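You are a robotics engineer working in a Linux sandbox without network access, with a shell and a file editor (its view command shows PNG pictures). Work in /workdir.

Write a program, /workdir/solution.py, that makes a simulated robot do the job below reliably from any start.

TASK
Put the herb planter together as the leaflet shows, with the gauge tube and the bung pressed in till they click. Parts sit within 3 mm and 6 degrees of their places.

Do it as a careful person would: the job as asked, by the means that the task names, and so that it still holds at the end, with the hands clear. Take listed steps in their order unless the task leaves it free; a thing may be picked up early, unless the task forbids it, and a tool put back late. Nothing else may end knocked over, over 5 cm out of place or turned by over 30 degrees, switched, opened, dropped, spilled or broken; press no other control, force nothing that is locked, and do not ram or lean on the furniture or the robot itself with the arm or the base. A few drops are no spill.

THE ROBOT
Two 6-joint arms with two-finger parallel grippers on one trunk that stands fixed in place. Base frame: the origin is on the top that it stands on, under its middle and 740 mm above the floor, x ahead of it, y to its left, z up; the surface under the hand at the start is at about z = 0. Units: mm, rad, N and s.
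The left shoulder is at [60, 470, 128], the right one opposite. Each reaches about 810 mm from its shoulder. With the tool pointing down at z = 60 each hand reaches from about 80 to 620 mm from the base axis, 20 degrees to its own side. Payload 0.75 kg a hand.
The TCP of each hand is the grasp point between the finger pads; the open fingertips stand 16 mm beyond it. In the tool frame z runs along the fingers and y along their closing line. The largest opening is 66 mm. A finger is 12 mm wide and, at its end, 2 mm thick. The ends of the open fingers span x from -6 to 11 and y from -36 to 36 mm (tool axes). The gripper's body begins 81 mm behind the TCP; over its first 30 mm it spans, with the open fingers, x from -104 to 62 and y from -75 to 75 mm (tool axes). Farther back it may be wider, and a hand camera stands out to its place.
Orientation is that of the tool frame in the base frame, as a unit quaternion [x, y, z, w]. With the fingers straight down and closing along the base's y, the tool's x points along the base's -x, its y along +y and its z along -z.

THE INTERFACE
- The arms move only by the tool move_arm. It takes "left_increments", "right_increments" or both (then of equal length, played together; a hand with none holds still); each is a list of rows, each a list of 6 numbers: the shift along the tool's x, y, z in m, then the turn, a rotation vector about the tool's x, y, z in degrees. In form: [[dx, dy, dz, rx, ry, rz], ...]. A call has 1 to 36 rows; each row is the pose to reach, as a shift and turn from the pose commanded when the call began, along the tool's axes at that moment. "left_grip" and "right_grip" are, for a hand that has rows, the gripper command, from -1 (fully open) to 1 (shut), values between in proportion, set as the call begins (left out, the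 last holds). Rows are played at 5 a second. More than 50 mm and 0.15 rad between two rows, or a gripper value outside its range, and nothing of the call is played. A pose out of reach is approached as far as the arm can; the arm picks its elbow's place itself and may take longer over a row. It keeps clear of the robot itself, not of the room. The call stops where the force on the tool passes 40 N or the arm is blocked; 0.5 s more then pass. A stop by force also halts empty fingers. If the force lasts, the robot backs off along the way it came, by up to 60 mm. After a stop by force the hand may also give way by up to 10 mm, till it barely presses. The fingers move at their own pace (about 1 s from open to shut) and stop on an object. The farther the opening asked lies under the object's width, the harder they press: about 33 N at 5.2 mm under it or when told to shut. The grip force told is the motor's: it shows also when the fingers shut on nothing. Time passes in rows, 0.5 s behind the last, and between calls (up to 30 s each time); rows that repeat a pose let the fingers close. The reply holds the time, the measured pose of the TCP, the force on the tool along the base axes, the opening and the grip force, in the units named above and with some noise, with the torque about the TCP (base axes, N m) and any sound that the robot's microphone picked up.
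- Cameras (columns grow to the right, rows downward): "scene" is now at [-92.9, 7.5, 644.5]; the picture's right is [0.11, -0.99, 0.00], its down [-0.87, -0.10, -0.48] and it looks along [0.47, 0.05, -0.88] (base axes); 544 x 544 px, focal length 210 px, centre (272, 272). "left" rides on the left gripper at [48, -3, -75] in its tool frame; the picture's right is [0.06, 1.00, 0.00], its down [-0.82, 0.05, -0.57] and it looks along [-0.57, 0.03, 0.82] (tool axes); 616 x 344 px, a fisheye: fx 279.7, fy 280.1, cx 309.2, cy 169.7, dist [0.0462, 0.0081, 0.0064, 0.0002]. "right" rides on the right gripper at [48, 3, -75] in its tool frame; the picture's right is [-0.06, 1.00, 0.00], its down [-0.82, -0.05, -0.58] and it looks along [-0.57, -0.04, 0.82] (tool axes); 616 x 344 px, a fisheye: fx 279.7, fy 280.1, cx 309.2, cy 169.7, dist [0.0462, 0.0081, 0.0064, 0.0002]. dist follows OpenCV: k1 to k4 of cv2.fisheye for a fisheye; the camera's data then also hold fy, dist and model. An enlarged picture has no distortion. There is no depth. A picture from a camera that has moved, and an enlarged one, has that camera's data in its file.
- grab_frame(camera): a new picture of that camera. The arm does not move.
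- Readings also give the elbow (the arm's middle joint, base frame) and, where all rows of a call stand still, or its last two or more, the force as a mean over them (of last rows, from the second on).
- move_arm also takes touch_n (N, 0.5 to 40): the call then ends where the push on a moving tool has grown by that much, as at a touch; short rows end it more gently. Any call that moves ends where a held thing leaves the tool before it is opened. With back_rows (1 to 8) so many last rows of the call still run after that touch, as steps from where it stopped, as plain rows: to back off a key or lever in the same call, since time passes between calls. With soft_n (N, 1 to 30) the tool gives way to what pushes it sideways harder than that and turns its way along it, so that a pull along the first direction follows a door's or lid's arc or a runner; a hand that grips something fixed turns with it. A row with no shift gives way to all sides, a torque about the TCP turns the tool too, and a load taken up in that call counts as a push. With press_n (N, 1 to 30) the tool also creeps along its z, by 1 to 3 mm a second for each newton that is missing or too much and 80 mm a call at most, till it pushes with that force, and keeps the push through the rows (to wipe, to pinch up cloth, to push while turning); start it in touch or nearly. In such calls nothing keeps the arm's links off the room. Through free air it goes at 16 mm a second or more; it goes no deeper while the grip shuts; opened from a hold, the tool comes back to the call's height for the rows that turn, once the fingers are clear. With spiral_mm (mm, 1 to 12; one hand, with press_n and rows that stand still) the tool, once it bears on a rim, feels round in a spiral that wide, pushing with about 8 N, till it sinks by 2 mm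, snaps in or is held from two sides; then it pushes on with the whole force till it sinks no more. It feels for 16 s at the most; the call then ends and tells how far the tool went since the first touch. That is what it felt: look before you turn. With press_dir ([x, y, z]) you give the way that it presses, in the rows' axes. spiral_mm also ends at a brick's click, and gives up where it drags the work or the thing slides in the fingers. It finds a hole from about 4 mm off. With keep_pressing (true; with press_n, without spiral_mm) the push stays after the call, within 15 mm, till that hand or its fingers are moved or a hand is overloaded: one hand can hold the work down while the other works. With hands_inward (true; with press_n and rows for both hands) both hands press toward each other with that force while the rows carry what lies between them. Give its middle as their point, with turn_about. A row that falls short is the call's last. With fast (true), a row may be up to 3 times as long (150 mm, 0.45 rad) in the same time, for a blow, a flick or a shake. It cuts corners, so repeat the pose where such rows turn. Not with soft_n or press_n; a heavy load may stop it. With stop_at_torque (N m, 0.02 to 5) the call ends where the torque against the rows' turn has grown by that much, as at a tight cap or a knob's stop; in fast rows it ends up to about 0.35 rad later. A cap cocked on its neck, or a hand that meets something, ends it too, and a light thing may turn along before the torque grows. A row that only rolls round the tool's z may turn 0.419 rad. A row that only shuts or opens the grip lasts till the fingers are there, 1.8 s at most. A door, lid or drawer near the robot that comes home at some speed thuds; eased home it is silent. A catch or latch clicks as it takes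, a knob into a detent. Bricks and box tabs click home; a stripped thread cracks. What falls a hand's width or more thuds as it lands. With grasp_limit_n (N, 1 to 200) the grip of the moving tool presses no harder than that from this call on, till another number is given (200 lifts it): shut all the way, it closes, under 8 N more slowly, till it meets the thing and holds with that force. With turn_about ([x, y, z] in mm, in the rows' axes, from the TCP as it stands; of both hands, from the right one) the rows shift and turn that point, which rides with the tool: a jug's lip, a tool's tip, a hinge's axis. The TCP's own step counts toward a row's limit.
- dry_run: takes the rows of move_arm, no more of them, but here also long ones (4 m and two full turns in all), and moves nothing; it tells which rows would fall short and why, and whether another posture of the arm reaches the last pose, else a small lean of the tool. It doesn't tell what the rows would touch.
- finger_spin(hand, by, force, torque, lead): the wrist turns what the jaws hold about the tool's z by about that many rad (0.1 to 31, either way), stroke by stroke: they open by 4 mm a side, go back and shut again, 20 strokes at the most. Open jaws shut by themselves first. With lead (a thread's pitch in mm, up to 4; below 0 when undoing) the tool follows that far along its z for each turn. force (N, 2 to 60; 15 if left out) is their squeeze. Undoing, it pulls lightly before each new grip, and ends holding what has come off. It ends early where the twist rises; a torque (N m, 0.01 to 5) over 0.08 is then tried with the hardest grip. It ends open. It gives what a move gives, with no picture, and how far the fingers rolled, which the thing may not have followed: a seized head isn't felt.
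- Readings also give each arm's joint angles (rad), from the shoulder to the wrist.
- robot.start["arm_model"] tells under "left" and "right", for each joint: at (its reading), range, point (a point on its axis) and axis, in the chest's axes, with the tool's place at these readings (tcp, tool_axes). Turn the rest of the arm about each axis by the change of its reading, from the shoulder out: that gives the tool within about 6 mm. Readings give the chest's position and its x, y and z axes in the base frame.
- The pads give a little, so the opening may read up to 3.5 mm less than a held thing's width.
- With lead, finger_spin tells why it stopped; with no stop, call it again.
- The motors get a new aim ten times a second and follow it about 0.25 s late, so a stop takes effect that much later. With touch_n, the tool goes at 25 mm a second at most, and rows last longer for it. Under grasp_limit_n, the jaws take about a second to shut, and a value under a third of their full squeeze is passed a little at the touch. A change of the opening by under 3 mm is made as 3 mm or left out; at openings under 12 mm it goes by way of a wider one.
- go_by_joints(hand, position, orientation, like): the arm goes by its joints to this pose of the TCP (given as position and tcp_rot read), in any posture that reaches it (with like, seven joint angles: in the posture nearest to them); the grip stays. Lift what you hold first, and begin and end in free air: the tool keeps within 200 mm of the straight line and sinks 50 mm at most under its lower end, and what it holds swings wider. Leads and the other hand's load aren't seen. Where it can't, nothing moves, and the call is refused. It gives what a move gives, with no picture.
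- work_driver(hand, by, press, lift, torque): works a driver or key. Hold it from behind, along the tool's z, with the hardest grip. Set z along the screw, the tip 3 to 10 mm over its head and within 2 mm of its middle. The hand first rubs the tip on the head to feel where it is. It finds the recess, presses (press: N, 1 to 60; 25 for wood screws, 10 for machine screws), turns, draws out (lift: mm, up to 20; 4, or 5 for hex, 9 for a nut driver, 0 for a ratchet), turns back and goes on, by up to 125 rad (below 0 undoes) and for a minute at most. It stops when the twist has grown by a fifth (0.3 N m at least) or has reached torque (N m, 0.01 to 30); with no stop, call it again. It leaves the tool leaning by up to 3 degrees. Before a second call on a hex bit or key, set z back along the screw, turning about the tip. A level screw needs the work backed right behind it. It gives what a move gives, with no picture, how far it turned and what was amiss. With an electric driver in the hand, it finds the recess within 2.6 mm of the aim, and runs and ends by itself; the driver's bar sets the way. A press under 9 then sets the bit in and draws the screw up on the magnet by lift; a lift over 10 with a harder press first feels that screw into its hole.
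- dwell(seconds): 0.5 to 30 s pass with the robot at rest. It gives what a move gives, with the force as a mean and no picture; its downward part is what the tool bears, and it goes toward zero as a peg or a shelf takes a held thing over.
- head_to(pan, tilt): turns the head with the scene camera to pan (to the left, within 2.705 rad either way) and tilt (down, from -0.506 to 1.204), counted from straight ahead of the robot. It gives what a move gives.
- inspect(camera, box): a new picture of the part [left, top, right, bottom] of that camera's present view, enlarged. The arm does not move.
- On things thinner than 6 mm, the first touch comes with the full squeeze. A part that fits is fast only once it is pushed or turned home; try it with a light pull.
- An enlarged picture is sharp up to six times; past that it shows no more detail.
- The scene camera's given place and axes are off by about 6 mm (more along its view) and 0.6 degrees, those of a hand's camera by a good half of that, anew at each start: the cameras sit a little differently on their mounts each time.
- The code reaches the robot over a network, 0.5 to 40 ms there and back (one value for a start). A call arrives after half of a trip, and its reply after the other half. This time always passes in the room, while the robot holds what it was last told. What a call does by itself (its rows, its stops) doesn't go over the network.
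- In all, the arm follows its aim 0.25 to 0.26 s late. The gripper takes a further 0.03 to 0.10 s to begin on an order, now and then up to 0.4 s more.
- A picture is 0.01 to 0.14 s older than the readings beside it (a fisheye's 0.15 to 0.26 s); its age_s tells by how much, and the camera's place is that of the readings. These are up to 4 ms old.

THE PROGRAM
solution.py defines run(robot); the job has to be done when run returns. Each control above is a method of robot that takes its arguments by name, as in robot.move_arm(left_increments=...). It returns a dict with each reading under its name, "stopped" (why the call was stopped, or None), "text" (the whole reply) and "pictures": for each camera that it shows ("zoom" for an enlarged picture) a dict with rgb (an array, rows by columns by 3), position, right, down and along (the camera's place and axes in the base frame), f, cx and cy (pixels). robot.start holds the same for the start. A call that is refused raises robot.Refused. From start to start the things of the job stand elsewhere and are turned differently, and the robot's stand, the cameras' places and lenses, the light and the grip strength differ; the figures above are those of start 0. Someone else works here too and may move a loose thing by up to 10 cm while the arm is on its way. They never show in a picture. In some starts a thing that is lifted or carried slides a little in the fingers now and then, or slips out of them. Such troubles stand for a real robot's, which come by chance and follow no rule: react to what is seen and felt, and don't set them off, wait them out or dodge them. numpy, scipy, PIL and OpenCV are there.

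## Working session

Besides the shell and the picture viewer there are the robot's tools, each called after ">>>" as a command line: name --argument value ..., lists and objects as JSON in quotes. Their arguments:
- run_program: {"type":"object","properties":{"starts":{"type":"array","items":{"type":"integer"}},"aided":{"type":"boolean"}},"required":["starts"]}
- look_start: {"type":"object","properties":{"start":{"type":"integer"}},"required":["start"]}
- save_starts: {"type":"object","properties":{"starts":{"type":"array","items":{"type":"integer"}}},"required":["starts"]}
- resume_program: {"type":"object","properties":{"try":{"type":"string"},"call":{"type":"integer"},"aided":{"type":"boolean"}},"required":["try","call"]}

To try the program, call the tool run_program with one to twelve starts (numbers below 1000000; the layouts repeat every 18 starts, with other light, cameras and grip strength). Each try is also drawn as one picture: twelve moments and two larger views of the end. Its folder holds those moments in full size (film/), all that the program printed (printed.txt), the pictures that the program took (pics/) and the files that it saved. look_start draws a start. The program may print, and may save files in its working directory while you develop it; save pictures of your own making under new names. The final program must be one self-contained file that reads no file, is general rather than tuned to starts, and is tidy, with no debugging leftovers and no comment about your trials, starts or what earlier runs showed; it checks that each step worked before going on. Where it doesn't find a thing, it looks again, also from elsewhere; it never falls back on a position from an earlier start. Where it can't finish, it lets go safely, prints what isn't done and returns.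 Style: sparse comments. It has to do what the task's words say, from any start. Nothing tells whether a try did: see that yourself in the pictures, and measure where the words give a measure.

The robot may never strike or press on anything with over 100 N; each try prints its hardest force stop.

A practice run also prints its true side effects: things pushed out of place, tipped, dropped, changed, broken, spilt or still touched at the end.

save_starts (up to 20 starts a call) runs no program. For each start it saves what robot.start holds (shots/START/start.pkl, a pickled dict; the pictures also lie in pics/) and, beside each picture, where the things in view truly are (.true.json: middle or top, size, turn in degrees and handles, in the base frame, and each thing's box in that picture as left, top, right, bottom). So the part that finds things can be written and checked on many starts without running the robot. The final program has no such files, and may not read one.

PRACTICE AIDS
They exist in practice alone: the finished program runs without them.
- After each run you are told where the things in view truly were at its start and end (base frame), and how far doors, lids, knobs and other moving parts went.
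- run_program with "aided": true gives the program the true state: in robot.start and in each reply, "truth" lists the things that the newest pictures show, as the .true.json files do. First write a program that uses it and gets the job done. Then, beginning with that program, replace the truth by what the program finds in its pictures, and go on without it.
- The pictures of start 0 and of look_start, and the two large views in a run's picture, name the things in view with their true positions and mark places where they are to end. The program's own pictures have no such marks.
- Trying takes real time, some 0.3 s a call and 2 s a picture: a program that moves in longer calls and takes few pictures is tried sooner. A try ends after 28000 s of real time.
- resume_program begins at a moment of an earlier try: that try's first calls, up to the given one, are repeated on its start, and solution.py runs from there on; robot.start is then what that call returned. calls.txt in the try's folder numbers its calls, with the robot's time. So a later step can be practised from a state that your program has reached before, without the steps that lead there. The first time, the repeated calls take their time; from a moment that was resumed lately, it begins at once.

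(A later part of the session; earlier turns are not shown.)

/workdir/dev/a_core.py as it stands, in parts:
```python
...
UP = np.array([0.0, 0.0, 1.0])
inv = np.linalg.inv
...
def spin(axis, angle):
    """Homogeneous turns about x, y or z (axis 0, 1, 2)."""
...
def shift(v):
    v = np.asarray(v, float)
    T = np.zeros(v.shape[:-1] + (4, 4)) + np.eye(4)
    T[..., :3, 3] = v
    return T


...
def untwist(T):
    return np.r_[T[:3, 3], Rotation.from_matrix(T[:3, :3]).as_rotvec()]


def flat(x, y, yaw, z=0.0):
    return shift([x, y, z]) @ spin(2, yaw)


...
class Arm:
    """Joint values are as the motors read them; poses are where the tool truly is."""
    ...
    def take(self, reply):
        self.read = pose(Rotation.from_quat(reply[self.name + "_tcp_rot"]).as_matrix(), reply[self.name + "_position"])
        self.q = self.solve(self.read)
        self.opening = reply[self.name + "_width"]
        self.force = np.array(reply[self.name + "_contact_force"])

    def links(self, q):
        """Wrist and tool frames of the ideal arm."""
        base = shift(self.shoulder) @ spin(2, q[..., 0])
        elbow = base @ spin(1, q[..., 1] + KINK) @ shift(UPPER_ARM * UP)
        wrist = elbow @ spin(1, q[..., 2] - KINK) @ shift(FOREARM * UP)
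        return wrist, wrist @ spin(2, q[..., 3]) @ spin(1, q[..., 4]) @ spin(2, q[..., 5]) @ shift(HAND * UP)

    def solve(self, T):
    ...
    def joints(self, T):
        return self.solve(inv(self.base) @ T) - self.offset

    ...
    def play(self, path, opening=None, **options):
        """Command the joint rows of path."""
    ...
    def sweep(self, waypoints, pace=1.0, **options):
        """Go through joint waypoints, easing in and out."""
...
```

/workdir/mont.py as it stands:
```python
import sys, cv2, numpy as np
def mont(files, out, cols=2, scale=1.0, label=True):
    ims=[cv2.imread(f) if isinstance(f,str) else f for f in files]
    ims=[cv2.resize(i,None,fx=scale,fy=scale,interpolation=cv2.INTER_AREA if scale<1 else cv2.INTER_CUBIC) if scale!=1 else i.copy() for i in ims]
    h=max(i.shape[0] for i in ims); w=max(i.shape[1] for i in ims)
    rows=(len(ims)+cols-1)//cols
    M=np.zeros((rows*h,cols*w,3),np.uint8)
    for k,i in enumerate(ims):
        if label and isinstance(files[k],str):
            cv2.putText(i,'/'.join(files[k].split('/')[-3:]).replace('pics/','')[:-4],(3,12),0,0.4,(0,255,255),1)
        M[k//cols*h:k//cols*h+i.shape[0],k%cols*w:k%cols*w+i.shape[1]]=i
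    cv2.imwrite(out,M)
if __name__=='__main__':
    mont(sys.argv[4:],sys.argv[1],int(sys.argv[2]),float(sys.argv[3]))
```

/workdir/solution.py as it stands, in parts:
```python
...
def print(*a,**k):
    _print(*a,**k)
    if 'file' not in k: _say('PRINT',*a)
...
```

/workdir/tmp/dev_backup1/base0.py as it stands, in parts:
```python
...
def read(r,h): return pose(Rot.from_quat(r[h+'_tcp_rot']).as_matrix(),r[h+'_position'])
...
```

```bash
cd /workdir && grep -v '^\[[0-9]* [0-9]*s\]      ' runs/013_start1/log.txt | cut -c1-220 | sed 's/WORLD next \([a-z]*\) {.*}/WORLD \1/' | tail -n +10
```

```text
[69 138s] WORLD float d007_world.jpg
[69 138s] MOVE float right to [203.7 -67.8   4. ] tilt 0 cost 2.3 lean -5 open 25.8 hover 40 80 tooltilt 5
[72 146s] fetch float support 0.84 agree 0.84 moved [0.2 1.  0.3] 1.1  d008_fetch_float.jpg
[86 158s] grasp err [0.2 0.4 0.1] [ 0. -0. -0.] F [3.2 5.2 0.9] open 26.1 clicks 0
[87 160s] shut err [0.1 0.3 0.2] [ 0.  -0.   0.1] F [0.2 0.2 0.3] open 10.7 clicks 0
[92 174s] held float support 0.92 agree 0.61 moved [-0.1 -0.   0.8] 0.9 [ 0.1 -0.2 -0.8 -0.3 -0.1  0. ] d009_held_float.jpg
[92 174s] base tank support 0.15 agree 0.00 moved [ 0.3 -1.1  0. ] 1.2  d010_base_tank.jpg
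[92 174s] PRINT the tank is not where it was
[96 179s] WORLD float d011_world.jpg
[96 179s] MOVE float right to [164.1 -68.2   4. ] tilt 0 cost 1.0 lean -5 open 25.8 hover 0 80 tooltilt 5
[99 186s] held float support 0.96 agree 0.65 moved [-0. -0.  0.] 0.1 [-0.  -0.1 -0.  -0.1  0.   0. ] d012_held_float.jpg
[99 186s] base tank support 0.64 agree 0.15 moved [-0.3  1.3 -0.1] 1.3  d013_base_tank.jpg
[109 195s] entry err [-0.5 -0.   0.2] [0.  0.2 0.1] F [0.1 2.5 3.3] open 10.7 clicks 0
[122 204s] lowered err [0.5 2.5 0.3] [-0.6  0.4  0.1] F [ 0.7  2.4 -0.5] open 10.7 clicks 0
[131 216s] examine float True [164.6 -66.8   4. ] moved 3.4 seat off [-1.2  1.  -0. ] float err [-7.7 -2.1 -0.5] tilt 1/0 z [4.0, 93.0] d014_exam_float.jpg
[131 216s] FITTED float [103.8  21.    4. ] 0.6 float err [-7.7 -2.1 -0.5] tilt 1/0 z [4.0, 93.0]
[131 216s] WORLD deck d015_world.jpg
[131 216s] MOVE deck left to [112.2  25.3  53.1] tilt 0 cost 4.4 lean -5 open 38 hover 60 80 tooltilt 5
[134 223s] fetch deck support 0.78 agree 0.52 moved [-0.   0.4  0.1] 0.5  d016_fetch_deck.jpg
[150 236s] grasp err [-0.   1.2 -0.3] [-0.3  0.1  0. ] F [-2.2  5.   0.9] open 38.0 clicks 0
[151 238s] shut err [-0.8  0.5 -0.4] [-0.1  0.3 -0. ] F [-0.9  1.7  0.2] open 17.1 clicks 0
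[155 245s] held deck support 0.48 agree 0.21 moved [-0.4 -0.  -0. ] 0.7 [ 0.5  0.1 -0.   0.1 -0.3 -0.1] d017_held_deck.jpg
[171 258s] entry err [ 0.1 -0.1 -0.3] [ 0.1 -0.2  0.2] F [ 0.3 -8.  -0.6] open 17.1 clicks 0
[177 262s] lowered err [ 0.1 -0.5 -0.4] [ 0.2 -0.1 -0.2] F [-1.6  5.8 -2.8] open 17.1 clicks 0
[186 274s] examine deck True [112.5  24.6  52.5] moved 0.5 seat off [ 0.8  0.1 -0.6] deck err [-6.5 -2.4 -1. ] tilt 0/0 z [53.0, 66.0] d018_exam_deck.jpg
[186 274s] FITTED deck [ 0.8  0.1 52.5] 0.2 deck err [-6.5 -2.4 -1. ] tilt 0/0 z [53.0, 66.0]
[186 274s] WORLD tube d019_world.jpg
[186 274s] MOVE tube right to [ 360. -315.    0.] tilt 0 cost 7.9 lean -65 open 36 hover 40 40 tooltilt 65
[189 290s] fetch tube support 0.76 agree 0.86 moved [-0.4  0.6  0.4] 0.9  d020_fetch_tube.jpg
[204 303s] grasp err [-0.1  0.9  0.6] [ 0.  -0.1  0.2] F [-1.4 -3.7 -1. ] open 36.0 clicks 0
[205 305s] shut err [0.2 1.4 0.9] [ 0.1 -0.1  0.3] F [-0.7 -1.8 -0.1] open 20.9 clicks 0
[214 318s] held tube support 0.85 agree 0.51 moved [-0.3 -0.6  0.1] 1.4 [-0.2  0.2 -0.1 -0.3  1.1  0.6] d021_held_tube.jpg
[221 323s] entry err [-0.1 -0.1 -0.5] [ 0.1  0.2 -0.2] F [-0.5 -0.5 -1.8] open 20.9 clicks 0
[225 326s] lowered err [0.2 0.4 0.5] [-0.2 -0.6 -0.1] F [ 0.  -1.   0.9] open 20.9 clicks 0
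[234 337s] examine tube True [ 358.5 -313.2    1. ] moved 2.3  tube err [-10.6  -5.2   0.5] tilt 0/0 z [0.0, 65.0] d022_exam_tube.jpg
[234 337s] WORLD tube d023_world.jpg
[234 337s] MOVE tube right to [164.5 -68.8  57.8] tilt 0 cost 1.4 lean -5 open 36 hover 40 60 tooltilt 5
[237 348s] fetch tube support 0.85 agree 0.72 moved [0.3 0.1 0.3] 0.5  d024_fetch_tube.jpg
[252 360s] grasp err [-0.3 -0.6 -0. ] [-0.2  0.1 -0.1] F [ 3.1  2.1 -2.4] open 36.0 clicks 0
[253 362s] shut err [-0.1 -0.9  0.3] [-0.2  0.1 -0.1] F [ 2.   1.6 -0.8] open 20.3 clicks 0
[261 372s] held tube support 0.95 agree 0.72 moved [0.5 0.2 0.6] 1.0 [ 0.2 -0.4 -0.6  0.4 -0.1 -0. ] d025_held_tube.jpg
[261 372s] base deck support 0.81 agree 0.62 moved [0.4 0.5 0.1] 0.7  d026_base_deck.jpg
[270 379s] entry err [-0.5  0.2  1.4] [ 0.2  0.  -0.1] F [0.5 1.1 2.4] open 20.3 clicks 0
[286 391s] lowered err [0.2 0.5 2. ] [0.2 0.1 0.1] F [1.4 5.  1.5] open 20.3 clicks 0
[287 392s] push err [0.1 0.5 1.7] [ 0.2 -0.   0.1] F [ 1.1  5.5 11.2] open 20.3 clicks 0
[288 393s] push err [0.2 0.4 1.6] [ 0.1 -0.1  0.1] F [-0.4  0.4 14.4] open 20.3 clicks 0
[289 393s] push err [0.  0.3 1.4] [0.1 0.  0.1] F [-0.7 -3.7 16.3] open 20.3 clicks 0
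[290 394s]    TEXT heard: snap
[290 394s] push err [ 0.2 -0.   1.2] [-0.1 -0.  -0. ] F [ 0.5  2.8 20. ] open 20.3 clicks 1
[300 406s] examine tube True [165.7 -68.2  60.4] moved 1.4 seat off [-0.2  1.3  2.6] tube err [-6.3 -2.4  1.9] tilt 0/0 z [58.0, 123.0] d027_exam_tube.jpg
[300 406s] WORLD tube d028_world.jpg
[300 406s] MOVE tube right to [164.5 -68.8  57.8] tilt 0 cost 1.4 lean -5 open 36 hover 60 60 tooltilt 5
[303 417s] fetch tube support 0.82 agree 0.47 moved [-2.   1.  -0.4] 2.6  d029_fetch_tube.jpg
[318 429s] grasp err [ 0.3 -0.3 -0.1] [-0.1 -0.2 -0.1] F [ 0.8  0.6 -2.3] open 36.0 clicks 1
[319 432s] shut err [ 0.6 -0.4  0.6] [-0.1 -0.4 -0. ] F [ 0.  -2.5  0.2] open 20.3 clicks 1
[328 448s] held tube support 0.24 agree 0.30 moved [ 0.2 -0.5 -1.5] 2.0 [ 1.2  0.2  1.4 -0.1 -1.5  0. ] d030_held_tube.jpg
[328 448s] base deck support 0.14 agree 0.02 moved [ 0.  -0.4 -0. ] 0.4  d031_base_deck.jpg
[328 448s] PRINT the deck is not where it was
[336 464s] examine deck False    deck err [-292.5  484.6 -158. ] tilt 0/10 z [185.0, 249.0] d032_exam_deck.jpg
[336 464s] PRINT not found deck
[336 464s] WORLD tube d033_world.jpg
[336 464s] MOVE tube right to [164.5 -68.8  57.8] tilt 0 cost 1.0 lean -5 open 36 hover 0 60 tooltilt 4
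[337 471s]    TEXT right hand out of reach, approached as far as the arm can: row 30 (row 30: the arm would meet the other arm; short by 11.0 mm and 0.035 rad)
[337 471s]    TEXT stopped in row 31 (right hand): the arm was blocked; the commanded pose is now the measured one
[337 471s] PRINT the right arm stopped in row 31 (right hand): the arm was blocked; the commanded pose is now the measured one
[345 489s] examine deck False    deck err [-297.5  515.6 -160. ] tilt 0/10 z [189.0, 250.0] d034_exam_deck.jpg
[345 489s] PRINT not found deck
[345 489s] WORLD tube d035_world.jpg
[345 489s] MOVE tube right to [164.5 -68.8  57.8] tilt 0 cost 1.0 lean -5 open 36 hover 0 60 tooltilt 4
[346 496s]    TEXT stopped in row 29 (right hand): the held thing left the tool; the commanded pose is now the measured one
[346 496s] PRINT the right arm stopped in row 29 (right hand): the held thing left the tool; the commanded pose is now the measured one
[354 514s] examine bung False    bung err [-28.2  -2.7   0.5] tilt 89/90 z [-5.0, 30.0] d036_exam_bung.jpg
[354 514s] PRINT not found bung
[357 520s] examine deck False    deck err [-177.5   44.6   44. ] tilt 0/9 z [-3.0, 33.0] d037_exam_deck.jpg
[357 520s] PRINT not found deck
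[357 520s] WORLD tube d038_world.jpg
[357 520s] MOVE tube right to [164.5 -68.8  57.8] tilt 0 cost 1.0 lean -5 open 36 hover 0 60 tooltilt 4
[358 527s]    TEXT right hand out of reach, approached as far as the arm can: row 28 (row 28: the arm would meet the other arm; short by 11.0 mm and 0.035 rad)
[358 527s] PRINT the right arm fell short
[360 539s] END cpu 70
```

```bash
cd /workdir && cat > lg.sh <<'EOF'
#!/bin/sh
# lg.sh folder [from-call] [to-call]
grep -v '^\[[0-9]* [0-9]*s\]      ' /workdir/runs/$1/log.txt | sed 's/WORLD next \([a-z]*\) {.*}/WORLD \1/' | awk -v a=${2:-0} -v b=${3:-99999} '{n=substr($1,2)+0; if (substr($1,1,1)!="[" || (n>=a && n<=b)) print}' | sed 's/  */ /g' | cut -c1-${4:-200}
EOF
chmod +x lg.sh; ./lg.sh 013_start6 70 300 | grep -v 'grasp\|shut'; ./lg.sh 013_start8 280 | grep -v 'grasp\|entry'
```

```text
[70 136s] examine tube True [ 184.3 -293.9 11.3] moved 1.5 tube err [-0.4 0.7 0.8] tilt 1/0 z [10.0, 75.0] d006_exam_tube.jpg
[70 136s] WORLD float d007_world.jpg
[70 136s] MOVE float right to [ 360. -345. 0.] tilt 0 cost 10.5 lean -50 open 38.9 hover 60 40 tooltilt 50
[74 147s] fetch float support 0.80 agree 0.90 moved [-0.7 -0. -0.1] 0.9 d008_fetch_float.jpg
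[96 174s] held float support 0.94 agree 0.76 moved [-0.2 0.1 -0. ] 0.4 [-0.1 0.3 0.2 -0.2 -0.1 0.2] d009_held_float.jpg
[99 176s] entry err [0.3 0. 0.4] [-0.1 0. 0.2] F [ 5.4 -1.3 -3.9] open 23.6 clicks 0
[104 180s] lowered err [ 0.9 2.6 -0.5] [ 0.2 -0.6 0. ] F [ 3.2 -1. -3. ] open 23.6 clicks 0
[114 194s] examine float True [ 361. -342.8 0.3] moved 1.0 float err [-1. 1.1 -0.2] tilt 0/0 z [0.0, 89.0] d010_exam_float.jpg
[114 194s] WORLD float d011_world.jpg
[114 194s] MOVE float right to [ 143.1 -190.1 4. ] tilt 0 cost 1.4 lean -5 open 25.8 hover 40 80 tooltilt 5
[117 201s] fetch float support 0.85 agree 0.86 moved [-0.2 0.8 0.2] 0.9 d012_fetch_float.jpg
[132 220s] held float support 0.95 agree 0.72 moved [ 0.5 -0.1 -0.1] 1.0 [-0.1 0.2 0.2 -0. -0.6 0. ] d013_held_float.jpg
[132 220s] base tank support 0.53 agree 0.00 moved [ 0.4 0.4 -0. ] 0.6 d014_base_tank.jpg
[145 230s] entry err [ 0.1 0. -0.4] [0. 0. 0.2] F [-0.8 -0.5 -4.1] open 10.7 clicks 0
[157 239s] lowered err [0.3 0.3 0.7] [-0.3 0.1 0. ] F [-0.3 0.4 0.4] open 10.7 clicks 0
[166 252s] examine float True [ 143.9 -190.2 4.3] moved 1.4 seat off [0. 0.8 0.3] float err [-0.1 0.5 -0.2] tilt 0/0 z [4.0, 93.0] d015_exam_float.jpg
[166 252s] FITTED float [105. 20.8 4.3] 0.4 float err [-0.1 0.5 -0.2] tilt 0/0 z [4.0, 93.0]
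[166 252s] WORLD deck d016_world.jpg
[166 252s] MOVE deck right to [129. -84.1 53.1] tilt 0 cost 4.1 lean 0 open 38 hover 100 80 tooltilt 0
[169 262s] fetch deck support 0.81 agree 0.60 moved [-0.1 -0.2 -0. ] 0.3 d017_fetch_deck.jpg
[192 287s] held deck support 0.92 agree 0.29 moved [ 0. -0.2 0.7] 1.0 [ 0.1 0.2 -0.7 0.1 -0.1 0. ] d018_held_deck.jpg
[207 300s] entry err [ 0. 0.2 -0.4] [ 0.1 0.1 -0.2] F [ 0.5 2.2 -1.3] open 17.1 clicks 0
[213 304s] lowered err [ 0.5 -0.6 0.6] [ 0. 0.2 -0.1] F [-1. -2.9 -3.5] open 17.1 clicks 0
[222 318s] examine deck False deck err [-0.5 0.3 0.3] tilt 0/0 z [53.0, 66.0] d019_exam_deck.jpg
[225 324s] examine deck False deck err [-0.5 0.3 0.3] tilt 0/0 z [53.0, 66.0] d020_exam_deck.jpg
[225 324s] PRINT not found deck
[225 324s] FITTED deck [ 0.6 0.6 53.8] 0.2 deck err [-0.5 0.3 0.3] tilt 0/0 z [53.0, 66.0]
[225 324s] WORLD tube d021_world.jpg
[225 324s] MOVE tube right to [ 143.9 -190.7 58.7] tilt 0 cost 1.4 lean -5 open 36 hover 40 60 tooltilt 5
[228 333s] fetch tube support 0.80 agree 0.56 moved [ 0.1 0.2 -0.2] 0.8 d022_fetch_tube.jpg
[247 363s] held tube support 0.92 agree 0.57 moved [ 0.6 -0.4 0.1] 0.8 [ 0.5 0.3 -0.1 -0. 0.3 0. ] d023_held_tube.jpg
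[247 363s] base deck support 0.80 agree 0.66 moved [-0.1 -0.2 -0.1] 0.3 d024_base_deck.jpg
[253 367s] entry err [-0.4 0.2 -0.1] [ 0.2 -0. 0.1] F [ 0.8 3.2 -2.4] open 20.7 clicks 0
[269 379s] lowered err [0.1 0.7 1.7] [ 0.4 0.1 -0.1] F [1.2 4.5 1.7] open 20.7 clicks 0
[270 380s] push err [0.1 0.3 1.6] [ 0.4 0.1 -0.1] F [ 0.4 1. 10.6] open 20.7 clicks 0
[271 381s] push err [0.2 0. 1.5] [ 0.4 0. -0.2] F [-1.3 -0.1 14.4] open 20.7 clicks 0
[272 382s] push err [ 0.5 -0.1 1.4] [ 0.2 0. -0.5] F [-1. -0.8 17.7] open 20.7 clicks 0
[273 382s] push err [ 0.2 -0.2 1.3] [ 0.1 0.3 -0.7] F [-2.3 -1. 18.7] open 20.7 clicks 0
[274 383s] push err [ 0.4 -0.2 1.2] [ 0.1 0. -0.5] F [-1.3 0.2 22.1] open 20.7 clicks 0
[275 384s] TEXT heard: snap
[275 384s] push err [0.3 0. 0.2] [-0.1 0.3 -0.3] F [-1.3 0.2 24.3] open 20.7 clicks 1
[285 397s] examine tube True [ 143.5 -190.4 58.9] moved 1.0 seat off [-0.2 -0.4 0.3] tube err [-0.3 0.5 0.4] tilt 0/0 z [58.0, 123.0] d025_exam_tube.jpg
[288 413s] examine deck False deck err [-0.5 0.3 0.3] tilt 0/0 z [53.0, 66.0] d026_exam_deck.jpg
[288 413s] PRINT not found deck
[288 413s] FITTED tube [105.3 20.4 58.9] 0.3 tube err [-0.3 0.5 0.4] tilt 0/0 z [58.0, 123.0]
[288 413s] WORLD bung d027_world.jpg
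[288 413s] MOVE bung right to [255. -90. 0.] tilt 0 cost 7.7 lean -55 open 38.8 hover 40 40 tooltilt 55
[291 420s] fetch bung support 0.86 agree 0.95 moved [ 0. -0.3 0.3] 0.5 d028_fetch_bung.jpg
[294 424s] TEXT right hand out of reach, approached as far as the arm can: row 2 (row 2: the arm would meet the robot's body; short by 6.0 mm and 0.0 rad)
[294 424s] PRINT the right arm fell short
[284 398s] examine tube True [ 240.5 -139.5 58.4] moved 8.2 seat off [-0. -0.2 1. ] tube err [ 1.6 0.5 -0.1] tilt 0/0 z [58.0, 123.0] d024_exam_tube.jpg
[284 398s] FITTED tube [104.2 19.9 58.4] 0.2 tube err [ 1.6 0.5 -0.1] tilt 0/0 z [58.0, 123.0]
[284 398s] WORLD bung d025_world.jpg
[284 398s] MOVE bung right to [360. -45. 0.] tilt 0 cost 9.3 lean -55 open 38.8 hover 40 40 tooltilt 55
[287 408s] fetch bung support 0.86 agree 0.95 moved [ 0.1 -0. 0.5] 0.6 d026_fetch_bung.jpg
[301 421s] shut err [-0.1 -0.2 -0. ] [-0.1 -0. -0. ] F [5.8 9. 0.9] open 22.4 clicks 1
[310 434s] held bung support 0.96 agree 0.90 moved [-0.1 0.5 -0.5] 0.7 [ 0.2 -0.1 0.6 -0. -0.4 0. ] d027_held_bung.jpg
[323 443s] lowered err [0.5 1. 0.8] [ 0.2 -0.5 0. ] F [-4. -4.8 8.9] open 22.4 clicks 1
[332 455s] examine bung True [360.5 -43.8 0.1] moved 0.8 bung err [ 1.5 0.1 -0.4] tilt 1/0 z [0.0, 23.0] d028_exam_bung.jpg
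[332 455s] WORLD bung d029_world.jpg
[332 455s] MOVE bung right to [ 198.7 -137.5 56.3] tilt 0 cost 3.6 lean -5 open 38.8 hover 40 80 tooltilt 5
[335 462s] fetch bung support 0.83 agree 0.67 moved [ 0.4 -0.3 0.4] 0.7 d030_fetch_bung.jpg
[351 477s] shut err [-0.3 0.2 -0.1] [-0.1 -0.1 0.2] F [4.1 6.5 0.9] open 22.4 clicks 1
[362 490s] held bung support 0.87 agree 0.85 moved [-0.7 0.2 1.1] 1.9 [-0.1 -0.1 -1.1 0. 4.2 -0. ] d031_held_bung.jpg
[362 490s] base deck support 0.55 agree 0.08 moved [-0.1 -0.5 0. ] 0.5 d032_base_deck.jpg
[377 502s] lowered err [0. 0.6 6.7] [-0.4 0.3 0. ] F [0.8 6.4 3. ] open 23.6 clicks 1
[378 503s] push err [0. 0.5 6.8] [-0.4 0.3 0. ] F [ 1.4 4.1 13.5] open 23.6 clicks 1
[379 504s] push err [-0.2 0.4 6.7] [-0.3 -0.1 0.1] F [ 2.7 4.4 13.1] open 23.6 clicks 1
[380 504s] push err [-0.2 -0.1 5.9] [-0.2 0.3 0.4] F [ 0.8 4.5 18. ] open 23.6 clicks 1
[381 505s] push err [-0.4 0. 3.8] [0.1 0.2 0.5] F [ 2.6 3.5 19.2] open 23.6 clicks 1
[382 506s] TEXT heard: snap
[382 506s] push err [ 0.2 -0.2 2.2] [0.2 0.3 0.2] F [ 1.2 2.6 26.7] open 23.6 clicks 2
[392 521s] examine bung True [ 198.8 -137.8 57.5] moved 1.1 seat off [0.3 0.1 1.2] bung err [ 1.8 0.2 -0. ] tilt 0/2 z [57.0, 81.0] d033_exam_bung.jpg
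[392 521s] FITTED bung [104.6 -21.8 57.5] 0.1 bung err [ 1.8 0.2 -0. ] tilt 0/2 z [57.0, 81.0]
[392 521s] WORLD cress d034_world.jpg
[392 521s] MOVE cress left to [224. -71.5 25.8] tilt 0 cost 4.4 lean -5 open 66.0 hover 40 80 tooltilt 5
[395 531s] fetch cress support 0.79 agree 0.59 moved [-0. -0.9 0.3] 1.1 d035_fetch_cress.jpg
[406 542s] shut err [-0.2 -0.2 -0.3] [-0.2 -0.2 0.2] F [-1.2 2.1 1. ] open 52.4 clicks 0
[415 559s] held cress support 0.82 agree 0.76 moved [ 0.6 -0.7 -1.1] 1.8 [-0.3 0.3 1.1 -0. -1.1 -0. ] d036_held_cress.jpg
[415 559s] base deck support 0.57 agree 0.35 moved [ 0.5 -0.4 0.1] 0.7 d037_base_deck.jpg
[444 582s] lowered err [-0.1 -0.3 -1.5] [ 0.1 -0.4 -0.1] F [ 3.6 -11.7 9.5] open 52.6 clicks 0
[453 594s] examine cress True [224.3 -72.2 24.1] moved 0.5 seat off [ 0.7 0.4 -1.7] cress err [ 1.3 0.7 -1.9] tilt 0/0 z [26.0, 114.0] d038_exam_cress.jpg
[453 594s] FITTED cress [37.8 0.5 24.1] 0.1 cress err [ 1.3 0.7 -1.9] tilt 0/0 z [26.0, 114.0]
[453 594s] WORLD chive d039_world.jpg
[453 594s] MOVE chive left to [227. -6.5 26.1] tilt 0 cost 12.6 lean 35 open 66.0 hover 40 80 tooltilt 35
[456 601s] fetch chive support 0.72 agree 0.81 moved [-0.1 -0.5 -0.2] 0.6 d040_fetch_chive.jpg
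[467 612s] shut err [-0.6 0.2 -0.4] [ 0. -0.1 -0.1] F [1.4 1. 3. ] open 52.8 clicks 0
[477 630s] held chive support 0.83 agree 0.43 moved [0.2 0.4 0. ] 1.8 [ 0.7 0.2 0.4 -0. -3. 0. ] d041_held_chive.jpg
[477 630s] base deck support 0.59 agree 0.44 moved [ 0.2 -0.7 0. ] 0.7 d042_base_deck.jpg
[508 653s] lowered err [ 0.5 -0.1 0.1] [-0. 0.6 0. ] F [-3.5 5.7 -1.5] open 52.8 clicks 0
[517 664s] examine chive True [227.9 -8. 24.7] moved 1.8 seat off [ 1.4 0.9 -1.4] chive err [ 1.9 0.4 -1.3] tilt 0/0 z [26.0, 114.0] d043_exam_chive.jpg
[517 664s] FITTED chive [-26.5 1. 24.7] 0.5 chive err [ 1.9 0.4 -1.3] tilt 0/0 z [26.0, 114.0]
[517 664s] WORLD basil d044_world.jpg
[517 664s] MOVE basil left to [230.1 58.4 26.4] tilt 0 cost 4.2 lean 0 open 66.0 hover 40 80 tooltilt 0
[520 671s] fetch basil support 0.76 agree 0.58 moved [ 0.4 -0.3 -0.1] 0.9 d045_fetch_basil.jpg
[534 685s] shut err [-0.2 -0.1 0.2] [ 0. -0. 0.] F [-0.7 1.1 1.8] open 52.8 clicks 0
[543 696s] held basil support 0.88 agree 0.63 moved [-0.2 -0.7 -0.3] 1.5 [ 0.1 0.3 0.3 0. -1.7 0. ] d046_held_basil.jpg
[543 696s] base deck support 0.67 agree 0.33 moved [ 1.1 -0.9 -0. ] 1.4 d047_base_deck.jpg
[569 716s] lowered err [ 0.8 -0.8 -1.6] [-0.2 -0.1 -0.1] F [ 1.1 -0.7 9.3] open 52.8 clicks 0
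[578 728s] examine basil True [232.3 57.1 24.6] moved 0.7 seat off [ 1.2 2.3 -1.8] basil err [ 1.8 0. -1.4] tilt 1/0 z [26.0, 114.0] d048_exam_basil.jpg
[578 728s] WORLD basil d049_world.jpg
[578 728s] MOVE basil left to [230.1 58.4 26.4] tilt 0 cost 8.8 lean 0 open 66.0 hover 80 80 tooltilt 0
[581 734s] fetch basil support 0.75 agree 0.74 moved [-0.4 0.2 0.2] 0.7 d050_fetch_basil.jpg
[600 752s] shut err [-1.5 0.7 -1.1] [-0.3 -0. 0.1] F [ 3.4 -9.4 3.3] open 52.6 clicks 0
[609 764s] held basil support 0.20 agree 0.26 moved [-0.1 -0.4 -0.5] 0.8 [-0.2 0.2 0.5 0. -0.4 -0. ] d051_held_basil.jpg
[609 764s] base deck support 0.30 agree 0.00 moved [ 1.5 -0.2 -0. ] 1.6 d052_base_deck.jpg
[609 764s] PRINT the deck is not where it was
[610 771s] TEXT heard: thud
[610 771s] TEXT stopped in row 28 (left hand): the held thing left the tool; the commanded pose is now the measured one
[610 771s] PRINT the left arm stopped in row 28 (left hand): the held thing left the tool; the commanded pose is now the measured one
[614 773s] WORLD basil d053_world.jpg
[614 773s] MOVE basil left to [230.1 58.4 26.4] tilt 0 cost 5.2 lean 0 open 66.0 hover 0 80 tooltilt 1
[615 778s] PRINT the basil slipped out of the fingers
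[622 789s] examine basil False basil err [-165. -71.5 229.5] tilt 10/77 z [-18.0, 73.0] d054_exam_basil.jpg
[622 789s] PRINT not found basil
[622 789s] WORLD basil d055_world.jpg
[622 789s] MOVE basil left to [230.1 58.4 26.4] tilt 0 cost 4.3 lean 0 open 66.0 hover 40 80 tooltilt 0
[625 794s] fetch basil support 0.12 agree 0.00 moved [0.2 0.5 0. ] 0.5 d056_fetch_basil.jpg
[625 794s] PRINT the basil is not where it was
[632 802s] examine basil False basil err [-165. -71.5 229.5] tilt 10/77 z [-18.0, 73.0] d057_exam_basil.jpg
[632 802s] PRINT not found basil
[632 802s] WORLD basil d058_world.jpg
[632 802s] MOVE basil left to [230.1 58.4 26.4] tilt 0 cost 4.3 lean 0 open 66.0 hover 40 80 tooltilt 0
[635 806s] fetch basil support 0.10 agree 0.00 moved [ 0.1 -0.7 0. ] 0.7 d059_fetch_basil.jpg
[635 806s] PRINT the basil is not where it was
[636 809s] END cpu 75
```

```bash
cd /workdir/runs/013_start8 && python3 ../../mont.py ../../tmp/a.png 4 0.62 d031* d032* d036* d041* d048* d050* d051* d052* ../013_start6/d019* ../013_start6/d028* ../013_start16/d0[34]*exam_cress* ../013_start16/d0[34]*fetch_chive*; cd /workdir; ./lg.sh 013_start16 250 | grep -v 'grasp\|entry\|shut'; ./lg.sh 013_start8 230 284
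```

```text
[268 370s] held bung support 0.88 agree 0.92 moved [ 0.1 -0.2 -0. ] 0.6 [-0.2 0.2 -0. -0. 2. -0. ] d023_held_bung.jpg
[268 370s] base deck support 0.62 agree 0.42 moved [ 0.9 -1.3 -0. ] 1.6 d024_base_deck.jpg
[280 380s] lowered err [0.8 0.2 5.3] [ 0.7 0.1 -0. ] F [0.9 5.2 0.1] open 23.5 clicks 1
[281 380s] push err [0.6 0.2 5.3] [ 0.1 0.1 -0. ] F [-1.1 -4.5 6. ] open 23.5 clicks 1
[282 381s] push err [0.6 0.2 5.2] [ 0.1 0.1 -0. ] F [ 1.7 5.2 19.2] open 23.5 clicks 1
[283 382s] push err [0.4 0.1 4.9] [0.1 0. 0.1] F [ 1. 2.6 20.9] open 23.5 clicks 1
[284 383s] push err [0.4 0.2 4.1] [ 0. 0.2 -0. ] F [ 0.8 2.5 23.6] open 23.5 clicks 1
[285 383s] push err [0.4 0.2 4. ] [ 0. 0. -0.] F [ 1.5 0.8 28. ] open 23.5 clicks 1
[286 384s] TEXT heard: snap
[286 384s] push err [0.4 0.1 1. ] [ 0.1 0. -0.1] F [ 1.1 3.4 26.3] open 23.5 clicks 2
[296 399s] examine bung True [143.5 -89.8 57.1] moved 1.1 seat off [ 1. 0.9 -0.8] bung err [ 2.5 -0.9 -0.4] tilt 0/2 z [57.0, 81.0] d025_exam_bung.jpg
[296 399s] FITTED bung [106.2 -20.3 57.1] 0.2 bung err [ 2.5 -0.9 -0.4] tilt 0/2 z [57.0, 81.0]
[296 399s] WORLD cress d026_world.jpg
[296 399s] MOVE cress left to [168.1 -23.3 26.3] tilt 1 cost 4.2 lean 0 open 66.0 hover 40 80 tooltilt 1
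[300 408s] fetch cress support 0.75 agree 0.58 moved [-0. -1. 0.3] 1.4 d027_fetch_cress.jpg
[325 438s] held cress support 0.39 agree 0.13 moved [-1.1 0.3 -0.2] 1.6 [-0.6 0.3 0.2 -0. -1.1 0. ] d028_held_cress.jpg
[325 438s] base deck support 0.48 agree 0.03 moved [ 0. -0.8 0. ] 0.8 d029_base_deck.jpg
[355 461s] lowered err [ 0.2 0.2 -2.4] [0. 0.1 0.1] F [ 0.8 -0.9 5.7] open 52.5 clicks 0
[366 478s] examine cress False cress err [ 2.2 -0.4 -2. ] tilt 1/0 z [26.0, 114.0] d030_exam_cress.jpg
[370 486s] examine cress False cress err [ 2.2 -0.4 -2. ] tilt 1/0 z [26.0, 114.0] d031_exam_cress.jpg
[370 486s] PRINT not found cress
[370 486s] FITTED cress [39.1 1.4 24. ] 0.7 cress err [ 2.2 -0.4 -2. ] tilt 1/0 z [26.0, 114.0]
[370 486s] WORLD chive d032_world.jpg
[370 486s] MOVE chive left to [171.4 41.6 25.7] tilt 1 cost 4.2 lean 0 open 66.0 hover 40 80 tooltilt 1
[374 496s] fetch chive support 0.39 agree 0.15 moved [ 0.3 -0.1 -0. ] 0.4 d033_fetch_chive.jpg
[374 496s] PRINT the chive is not where it was
[383 507s] examine chive True [308.2 222.6 17.8] moved 0.2 chive err [ 2.8 0.4 -0.2] tilt 1/0 z [18.0, 106.0] d034_exam_chive.jpg
[387 515s] examine cress True [168.4 -23.9 19.5] moved 4.5 seat off [ 0.6 0.3 -6.9] cress err [ 2.2 -0.1 -6.5] tilt 1/0 z [26.0, 114.0] d035_exam_cress.jpg
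[387 515s] WORLD chive d036_world.jpg
[387 515s] MOVE chive left to [171.4 41.6 25.7] tilt 1 cost 4.2 lean 0 open 66.0 hover 40 80 tooltilt 1
[391 524s] fetch chive support 0.66 agree 0.51 moved [ 0.2 -0.2 0.4] 0.8 d037_fetch_chive.jpg
[414 550s] held chive support 0.73 agree 0.59 moved [-0.8 -1.4 -0.7] 2.6 [-0.7 0.3 0.7 0.1 -2. 0. ] d038_held_chive.jpg
[414 550s] base deck support 0.50 agree 0.18 moved [ 0.1 -0.9 0.1] 1.0 d039_base_deck.jpg
[443 572s] lowered err [ 0.4 -0.8 -1.1] [-0.2 -0.4 -0.3] F [ 0.7 -4. 3.8] open 52.5 clicks 0
[454 586s] examine chive True [172.3 39.8 25.6] moved 1.1 seat off [ 1.8 1. -0.2] chive err [ 3. -0.4 -0.5] tilt 1/0 z [26.0, 114.0] d040_exam_chive.jpg
[457 592s] examine cress False cress err [ 2.2 -0.1 -6.5] tilt 1/0 z [26.0, 114.0] d041_exam_cress.jpg
[457 592s] PRINT not found cress
[457 592s] FITTED chive [-24.7 2. 25.6] 1.2 chive err [ 3. -0.4 -0.5] tilt 1/0 z [26.0, 114.0]
[457 592s] WORLD basil d042_world.jpg
[457 592s] MOVE basil left to [174.8 106.5 25. ] tilt 1 cost 4.2 lean 0 open 66.0 hover 40 80 tooltilt 1
[461 602s] fetch basil support 0.71 agree 0.69 moved [-0.7 -1.4 0.8] 1.8 d043_fetch_basil.jpg
[481 623s] held basil support 0.89 agree 0.67 moved [ 0.8 -0.9 1.2] 2.2 [-0.3 0.4 -1.2 -0. -1.7 0. ] d044_held_basil.jpg
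[481 623s] base deck support 0.60 agree 0.59 moved [ 0.3 -0.7 0.1] 0.8 d045_base_deck.jpg
[506 642s] lowered err [ 0.5 -0.5 -1.1] [-0. -0.4 0. ] F [-2.1 -0.1 -0.1] open 52.5 clicks 0
[517 657s] examine basil True [176.1 105.5 25.7] moved 1.8 seat off [1. 1.4 0.6] basil err [ 2.6 0.2 -0.3] tilt 1/0 z [26.0, 114.0] d046_exam_basil.jpg
[520 663s] examine cress True [168.6 -22.2 22. ] moved 3.2 seat off [-1.1 0.4 -4.3] cress err [ 1.1 1.8 -4. ] tilt 1/0 z [26.0, 114.0] d047_exam_cress.jpg
[520 663s] FITTED basil [-90.5 2.5 25.7] 1.2 basil err [ 2.6 0.2 -0.3] tilt 1/0 z [26.0, 114.0]
[521 667s] END cpu 71
[238 343s] grasp err [-0.4 -0. -0.3] [ 0.1 0. -0.3] F [-2.8 -2.6 -0.4] open 36.0 clicks 0
[239 345s] shut err [-0.3 0.1 -0.4] [ 0.2 0. -0.2] F [-2. -1.9 1.3] open 20.8 clicks 0
[248 364s] held tube support 0.97 agree 0.49 moved [0.5 0.1 0.3] 0.7 [ 0.4 -0.1 -0.3 0. 0.2 -0. ] d022_held_tube.jpg
[248 364s] base deck support 0.81 agree 0.58 moved [0.3 0. 0.1] 0.4 d023_base_deck.jpg
[253 368s] entry err [ 0.1 -0.4 0.2] [-0.1 0.1 -0.1] F [-1.6 -3.2 0.3] open 20.8 clicks 0
[266 378s] lowered err [-0.5 0.9 9.5] [ 0.5 0.1 -0. ] F [-0.7 -0.6 -1.2] open 20.8 clicks 0
[267 378s] push err [-0.8 0.9 9.5] [ 0.1 -0. -0.1] F [-2.2 -2.1 6.9] open 20.8 clicks 0
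[268 379s] push err [-0.3 0.6 9.4] [ 0.1 -0. -0.2] F [-0.7 -2.4 12.5] open 20.8 clicks 0
[269 380s] push err [-0.2 0.5 9.3] [ 0. -0. 0.] F [ 1.1 2.7 16.6] open 20.8 clicks 0
[270 380s] push err [ 1.7 -0.4 8.3] [0. 0.1 0.1] F [ 0.3 -0.5 18.3] open 20.8 clicks 0
[271 381s] push err [ 4.8 -1.5 6.9] [0.2 0.7 0.5] F [ 2.8 1.4 21.5] open 21.0 clicks 0
[272 382s] push err [ 7.8 -3. 4.9] [-0.1 0.4 1.2] F [ 4.7 1.2 21.8] open 21.4 clicks 0
[273 383s] push err [ 0.4 -2.4 -4.1] [-1.2 -0.7 0.4] F [-0.1 -2.5 17.2] open 20.8 clicks 0
[274 384s] TEXT heard: snap
[274 384s] push err [-0.4 -2.7 -7.8] [-1. -0.5 -0. ] F [-2.1 -4. 27.4] open 20.8 clicks 1
[284 398s] examine tube True [ 240.5 -139.5 58.4] moved 8.2 seat off [-0. -0.2 1. ] tube err [ 1.6 0.5 -0.1] tilt 0/0 z [58.0, 123.0] d024_exam_tube.jpg
[284 398s] FITTED tube [104.2 19.9 58.4] 0.2 tube err [ 1.6 0.5 -0.1] tilt 0/0 z [58.0, 123.0]
[284 398s] WORLD bung d025_world.jpg
[284 398s] MOVE bung right to [360. -45. 0.] tilt 0 cost 9.3 lean -55 open 38.8 hover 40 40 tooltilt 55
```

View /workdir/tmp/a.png

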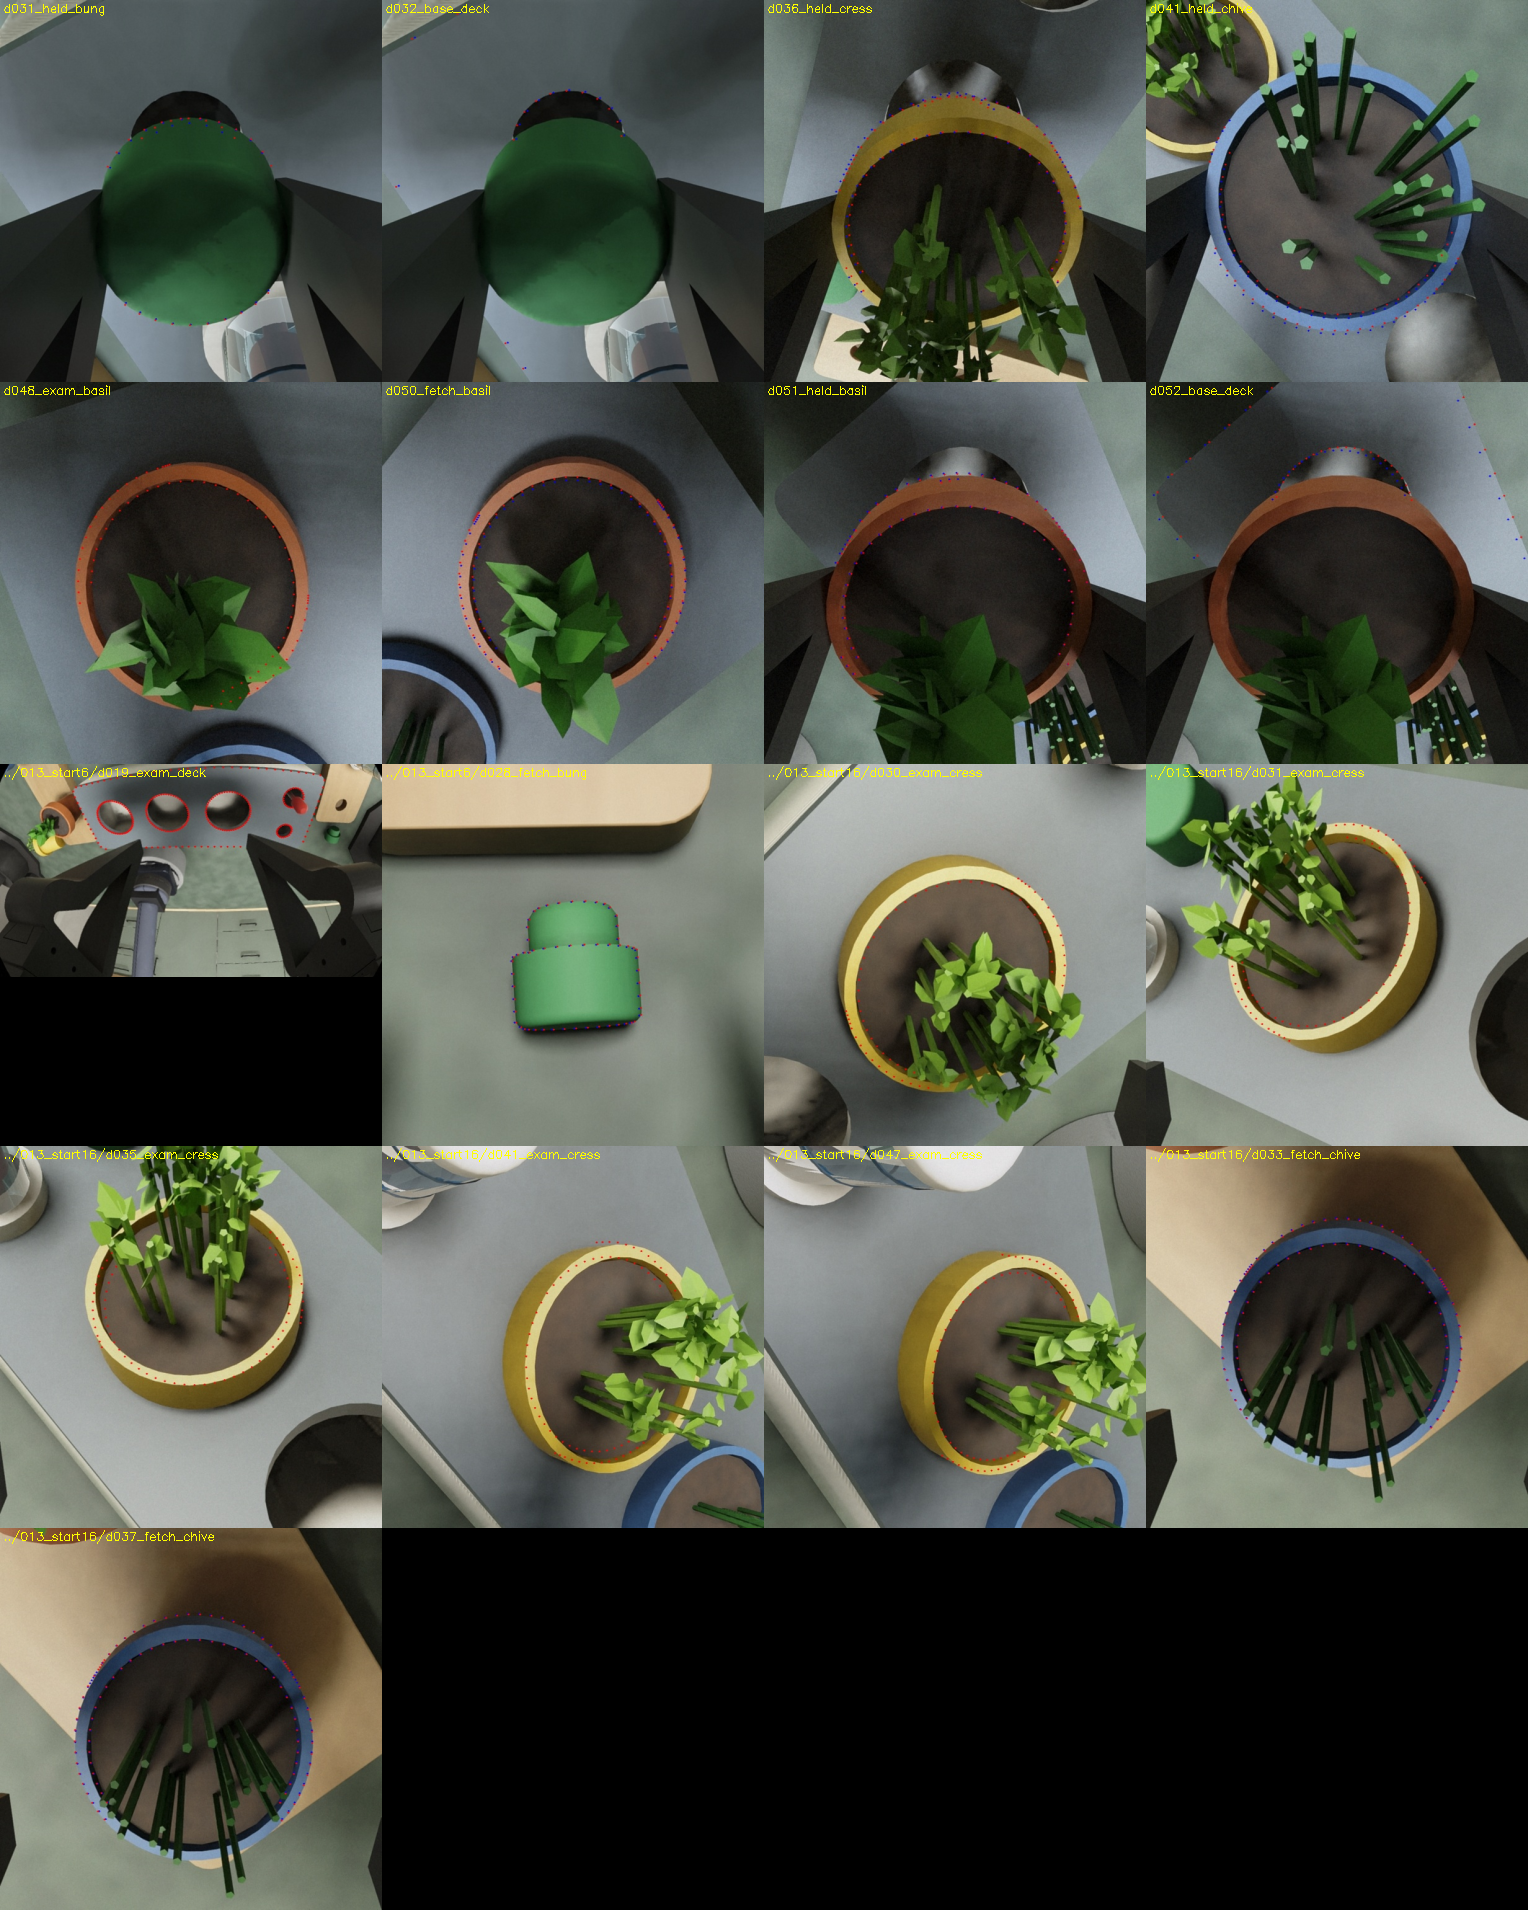

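```bash
cd /workdir && df -h . | tail -1 && cat > dev/t5.py <<'EOF'


def run(robot):
    np.set_printoptions(precision=1, suppress=True, linewidth=200)
    L, R = Arm(robot, 'left'), Arm(robot, 'right')
    def show(tag, r):
        print(tag, [k for k in r if k not in ('text','pictures')][:30] if tag=='dry0' else '', [l for l in r['text'].split('\n') if not l.startswith(('clock','left_','right_','chest','head pan','left joints','right joints'))])
    L.sweep([L.rest]); R.sweep([R.rest])
    def rows(a, Ts): return [(untwist(inv(a.links(a.aim)[1]) @ T) * ([0.001]*3+[180/np.pi]*3)).tolist() for T in Ts]
    down = lambda x, y, z, yaw=0: flat(x, y, yaw, z) @ spin(1, np.pi)
    show('dry0', robot.dry_run(right_increments=rows(R, [down(250,-300,100)])))
    show('dry1', robot.dry_run(right_increments=rows(R, [down(250,-300,100), down(60,-310,60), down(60,-310,20), down(250,-300,100), down(60,-70,100), down(250,-300,100), down(250,300,100)])))
    for yaw in (0, 1.57, 3.1, 4.7):
        pts=[(60,y,20) for y in (-250,-270,-290,-310,-330,-350)]
        show(f'own{yaw}', robot.dry_run(right_increments=rows(R, [down(*p,yaw if yaw<3.2 else yaw-6.28) for p in [(200,-250,100)]+pts])))
    R.sweep([R.joints(down(200,-250,150))]); R.sweep([R.joints(down(60,-250,150))])
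    try: R.sweep([R.joints(down(20,-60,150))], 0.5)
    except Trouble as t: print(t)
    print('at', R.read[:3,3])
    for k in range(2):
        r = robot.move_arm(right_increments=[[0]*6]*3); R.take(r); show('hold', r); print(R.read[:3,3])
    r = robot.move_arm(right_increments=[[0,-0.02*k,0,0,0,0] for k in range(1,6)]); R.take(r); show('back', r); print(R.read[:3,3])
    T = down(200,-250,150)
    r = robot.go_by_joints(hand='right', position=T[:3,3].tolist(), orientation=Rotation.from_matrix(T[:3,:3]).as_quat().tolist()); R.take(r); show('joints', r); print(R.read[:3,3], r['clock'])
    R.aim = R.solve(T)
    for dz in (20, 0, -20, 0):
        R.play(np.linspace(R.aim, R.solve(shift(dz*UP)@T), 6)[1:]); print(dz, (R.aim-R.q)*1000, R.read[:3,3])
EOF
cat dev/a_core.py dev/t5.py > solution.py
```

```text
/dev/vda        252G  2.6G   79G   4% /
```

>>> run_program --starts '[8]' --aided true

```text
start 8: the program ran to its end; ended at 25 s after 19 calls; force stops 0; side effects: none; picture: runs/014_start8/film.png
truly, at the start (base frame, mm): planter tank middle [227.0, -32.0, 30.0], turned -92.0 degrees; planter deck middle [376.0, -32.0, 7.0], turned -95.0 degrees; basil seedling middle [280.0, 180.0, 62.0], turned 93.0 degrees; chive seedling middle [422.0, 299.0, 27.0], turned -52.0 degrees; cress seedling middle [191.0, 177.0, 62.0], turned 24.0 degrees; level float middle [135.0, -225.0, 12.0], turned 86.0 degrees; gauge tube middle [303.0, -249.0, 43.0], turned -91.0 degrees; filler bung middle [395.0, -186.0, 12.0], turned 177.0 degrees; seedling board middle [304.0, 189.0, 9.0], turned -84.0 degrees; gauge board middle [303.0, -249.0, 9.0], turned -91.0 degrees; planter leaflet middle [556.0, -33.0, 133.0], turned -93.0 degrees
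truly, at the end (base frame, mm): planter tank middle [227.0, -32.0, 30.0], turned -92.0 degrees; planter deck middle [376.0, -32.0, 7.0], turned -95.0 degrees; basil seedling middle [280.0, 180.0, 62.0], turned 93.0 degrees; chive seedling middle [422.0, 299.0, 27.0], turned -52.0 degrees; cress seedling middle [191.0, 177.0, 62.0], turned 24.0 degrees; level float middle [135.0, -225.0, 12.0], turned 86.0 degrees; gauge tube middle [303.0, -249.0, 43.0], turned -91.0 degrees; filler bung middle [395.0, -186.0, 12.0], turned 177.0 degrees; gauge board middle [303.0, -249.0, 9.0], turned -91.0 degrees; seedling board middle [304.0, 189.0, 9.0], turned -84.0 degrees; planter leaflet middle [556.0, -33.0, 133.0], turned -93.0 degrees
dry0 ['stopped', 'every row is in reach', 'truth'] ['every row is in reach']
dry1  ["right hand would fall short: row 2, 3, 4, 7 (row 2: the arm would meet the robot's body; short by 9.0 mm and 0.0 rad; no clear posture reaches the last pose from here)"]
own0  ["right hand would fall short: row 5, 6, 7 (row 5: the arm would meet the robot's body; short by 10.0 mm and 0.0 rad; no clear posture reaches the last pose from here)"]
own1.57  ["right hand would fall short: row 7 (row 7: the arm would meet the robot's body; short by 13.0 mm and 0.0 rad; no clear posture reaches the last pose from here; it does with the tool turned by [-0.262, 0.0, 0.0] rad about the base axes)"]
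own3.1  ["right hand would fall short: row 5, 6, 7 (row 5: the arm would meet the robot's body; short by 10.0 mm and 0.0 rad; no clear posture reaches the last pose from here)"]
own4.7  ['right hand would fall short: row 2, 3, 4, 5, 6, 7 (row 2: joint 6 at its end (1 is at the shoulder); short by 21.0 mm and 0.0 rad; no clear posture reaches the last pose from here; it does with the tool turned by [-0.192, -0.192, 0.0] rad about the base axes)']
at [ 20.7 -63.6 149.4]
hold  []
[ 20.5 -62.9 149.4]
hold  []
[ 20.5 -62.8 149.5]
back  []
[  20.6 -156.9  146.5]
joints  []
[ 200.1 -249.5  145.8] 18.9
20 [ -0.8 -17.6 -13.2   2.8   4.1  -3.4] [ 199.2 -251.9  161.6]
0 [-0.7 -3.3  1.2  1.6 -4.1 -1.1] [ 199.9 -250.4  149.5]
-20 [-3.3 -1.5 -2.5  1.6 -2.1 -3.9] [ 198.9 -250.7  128.9]
0 [  2.  -15.2 -15.3   1.2   2.8  -0.4] [ 198.7 -253.4  141.7]
```

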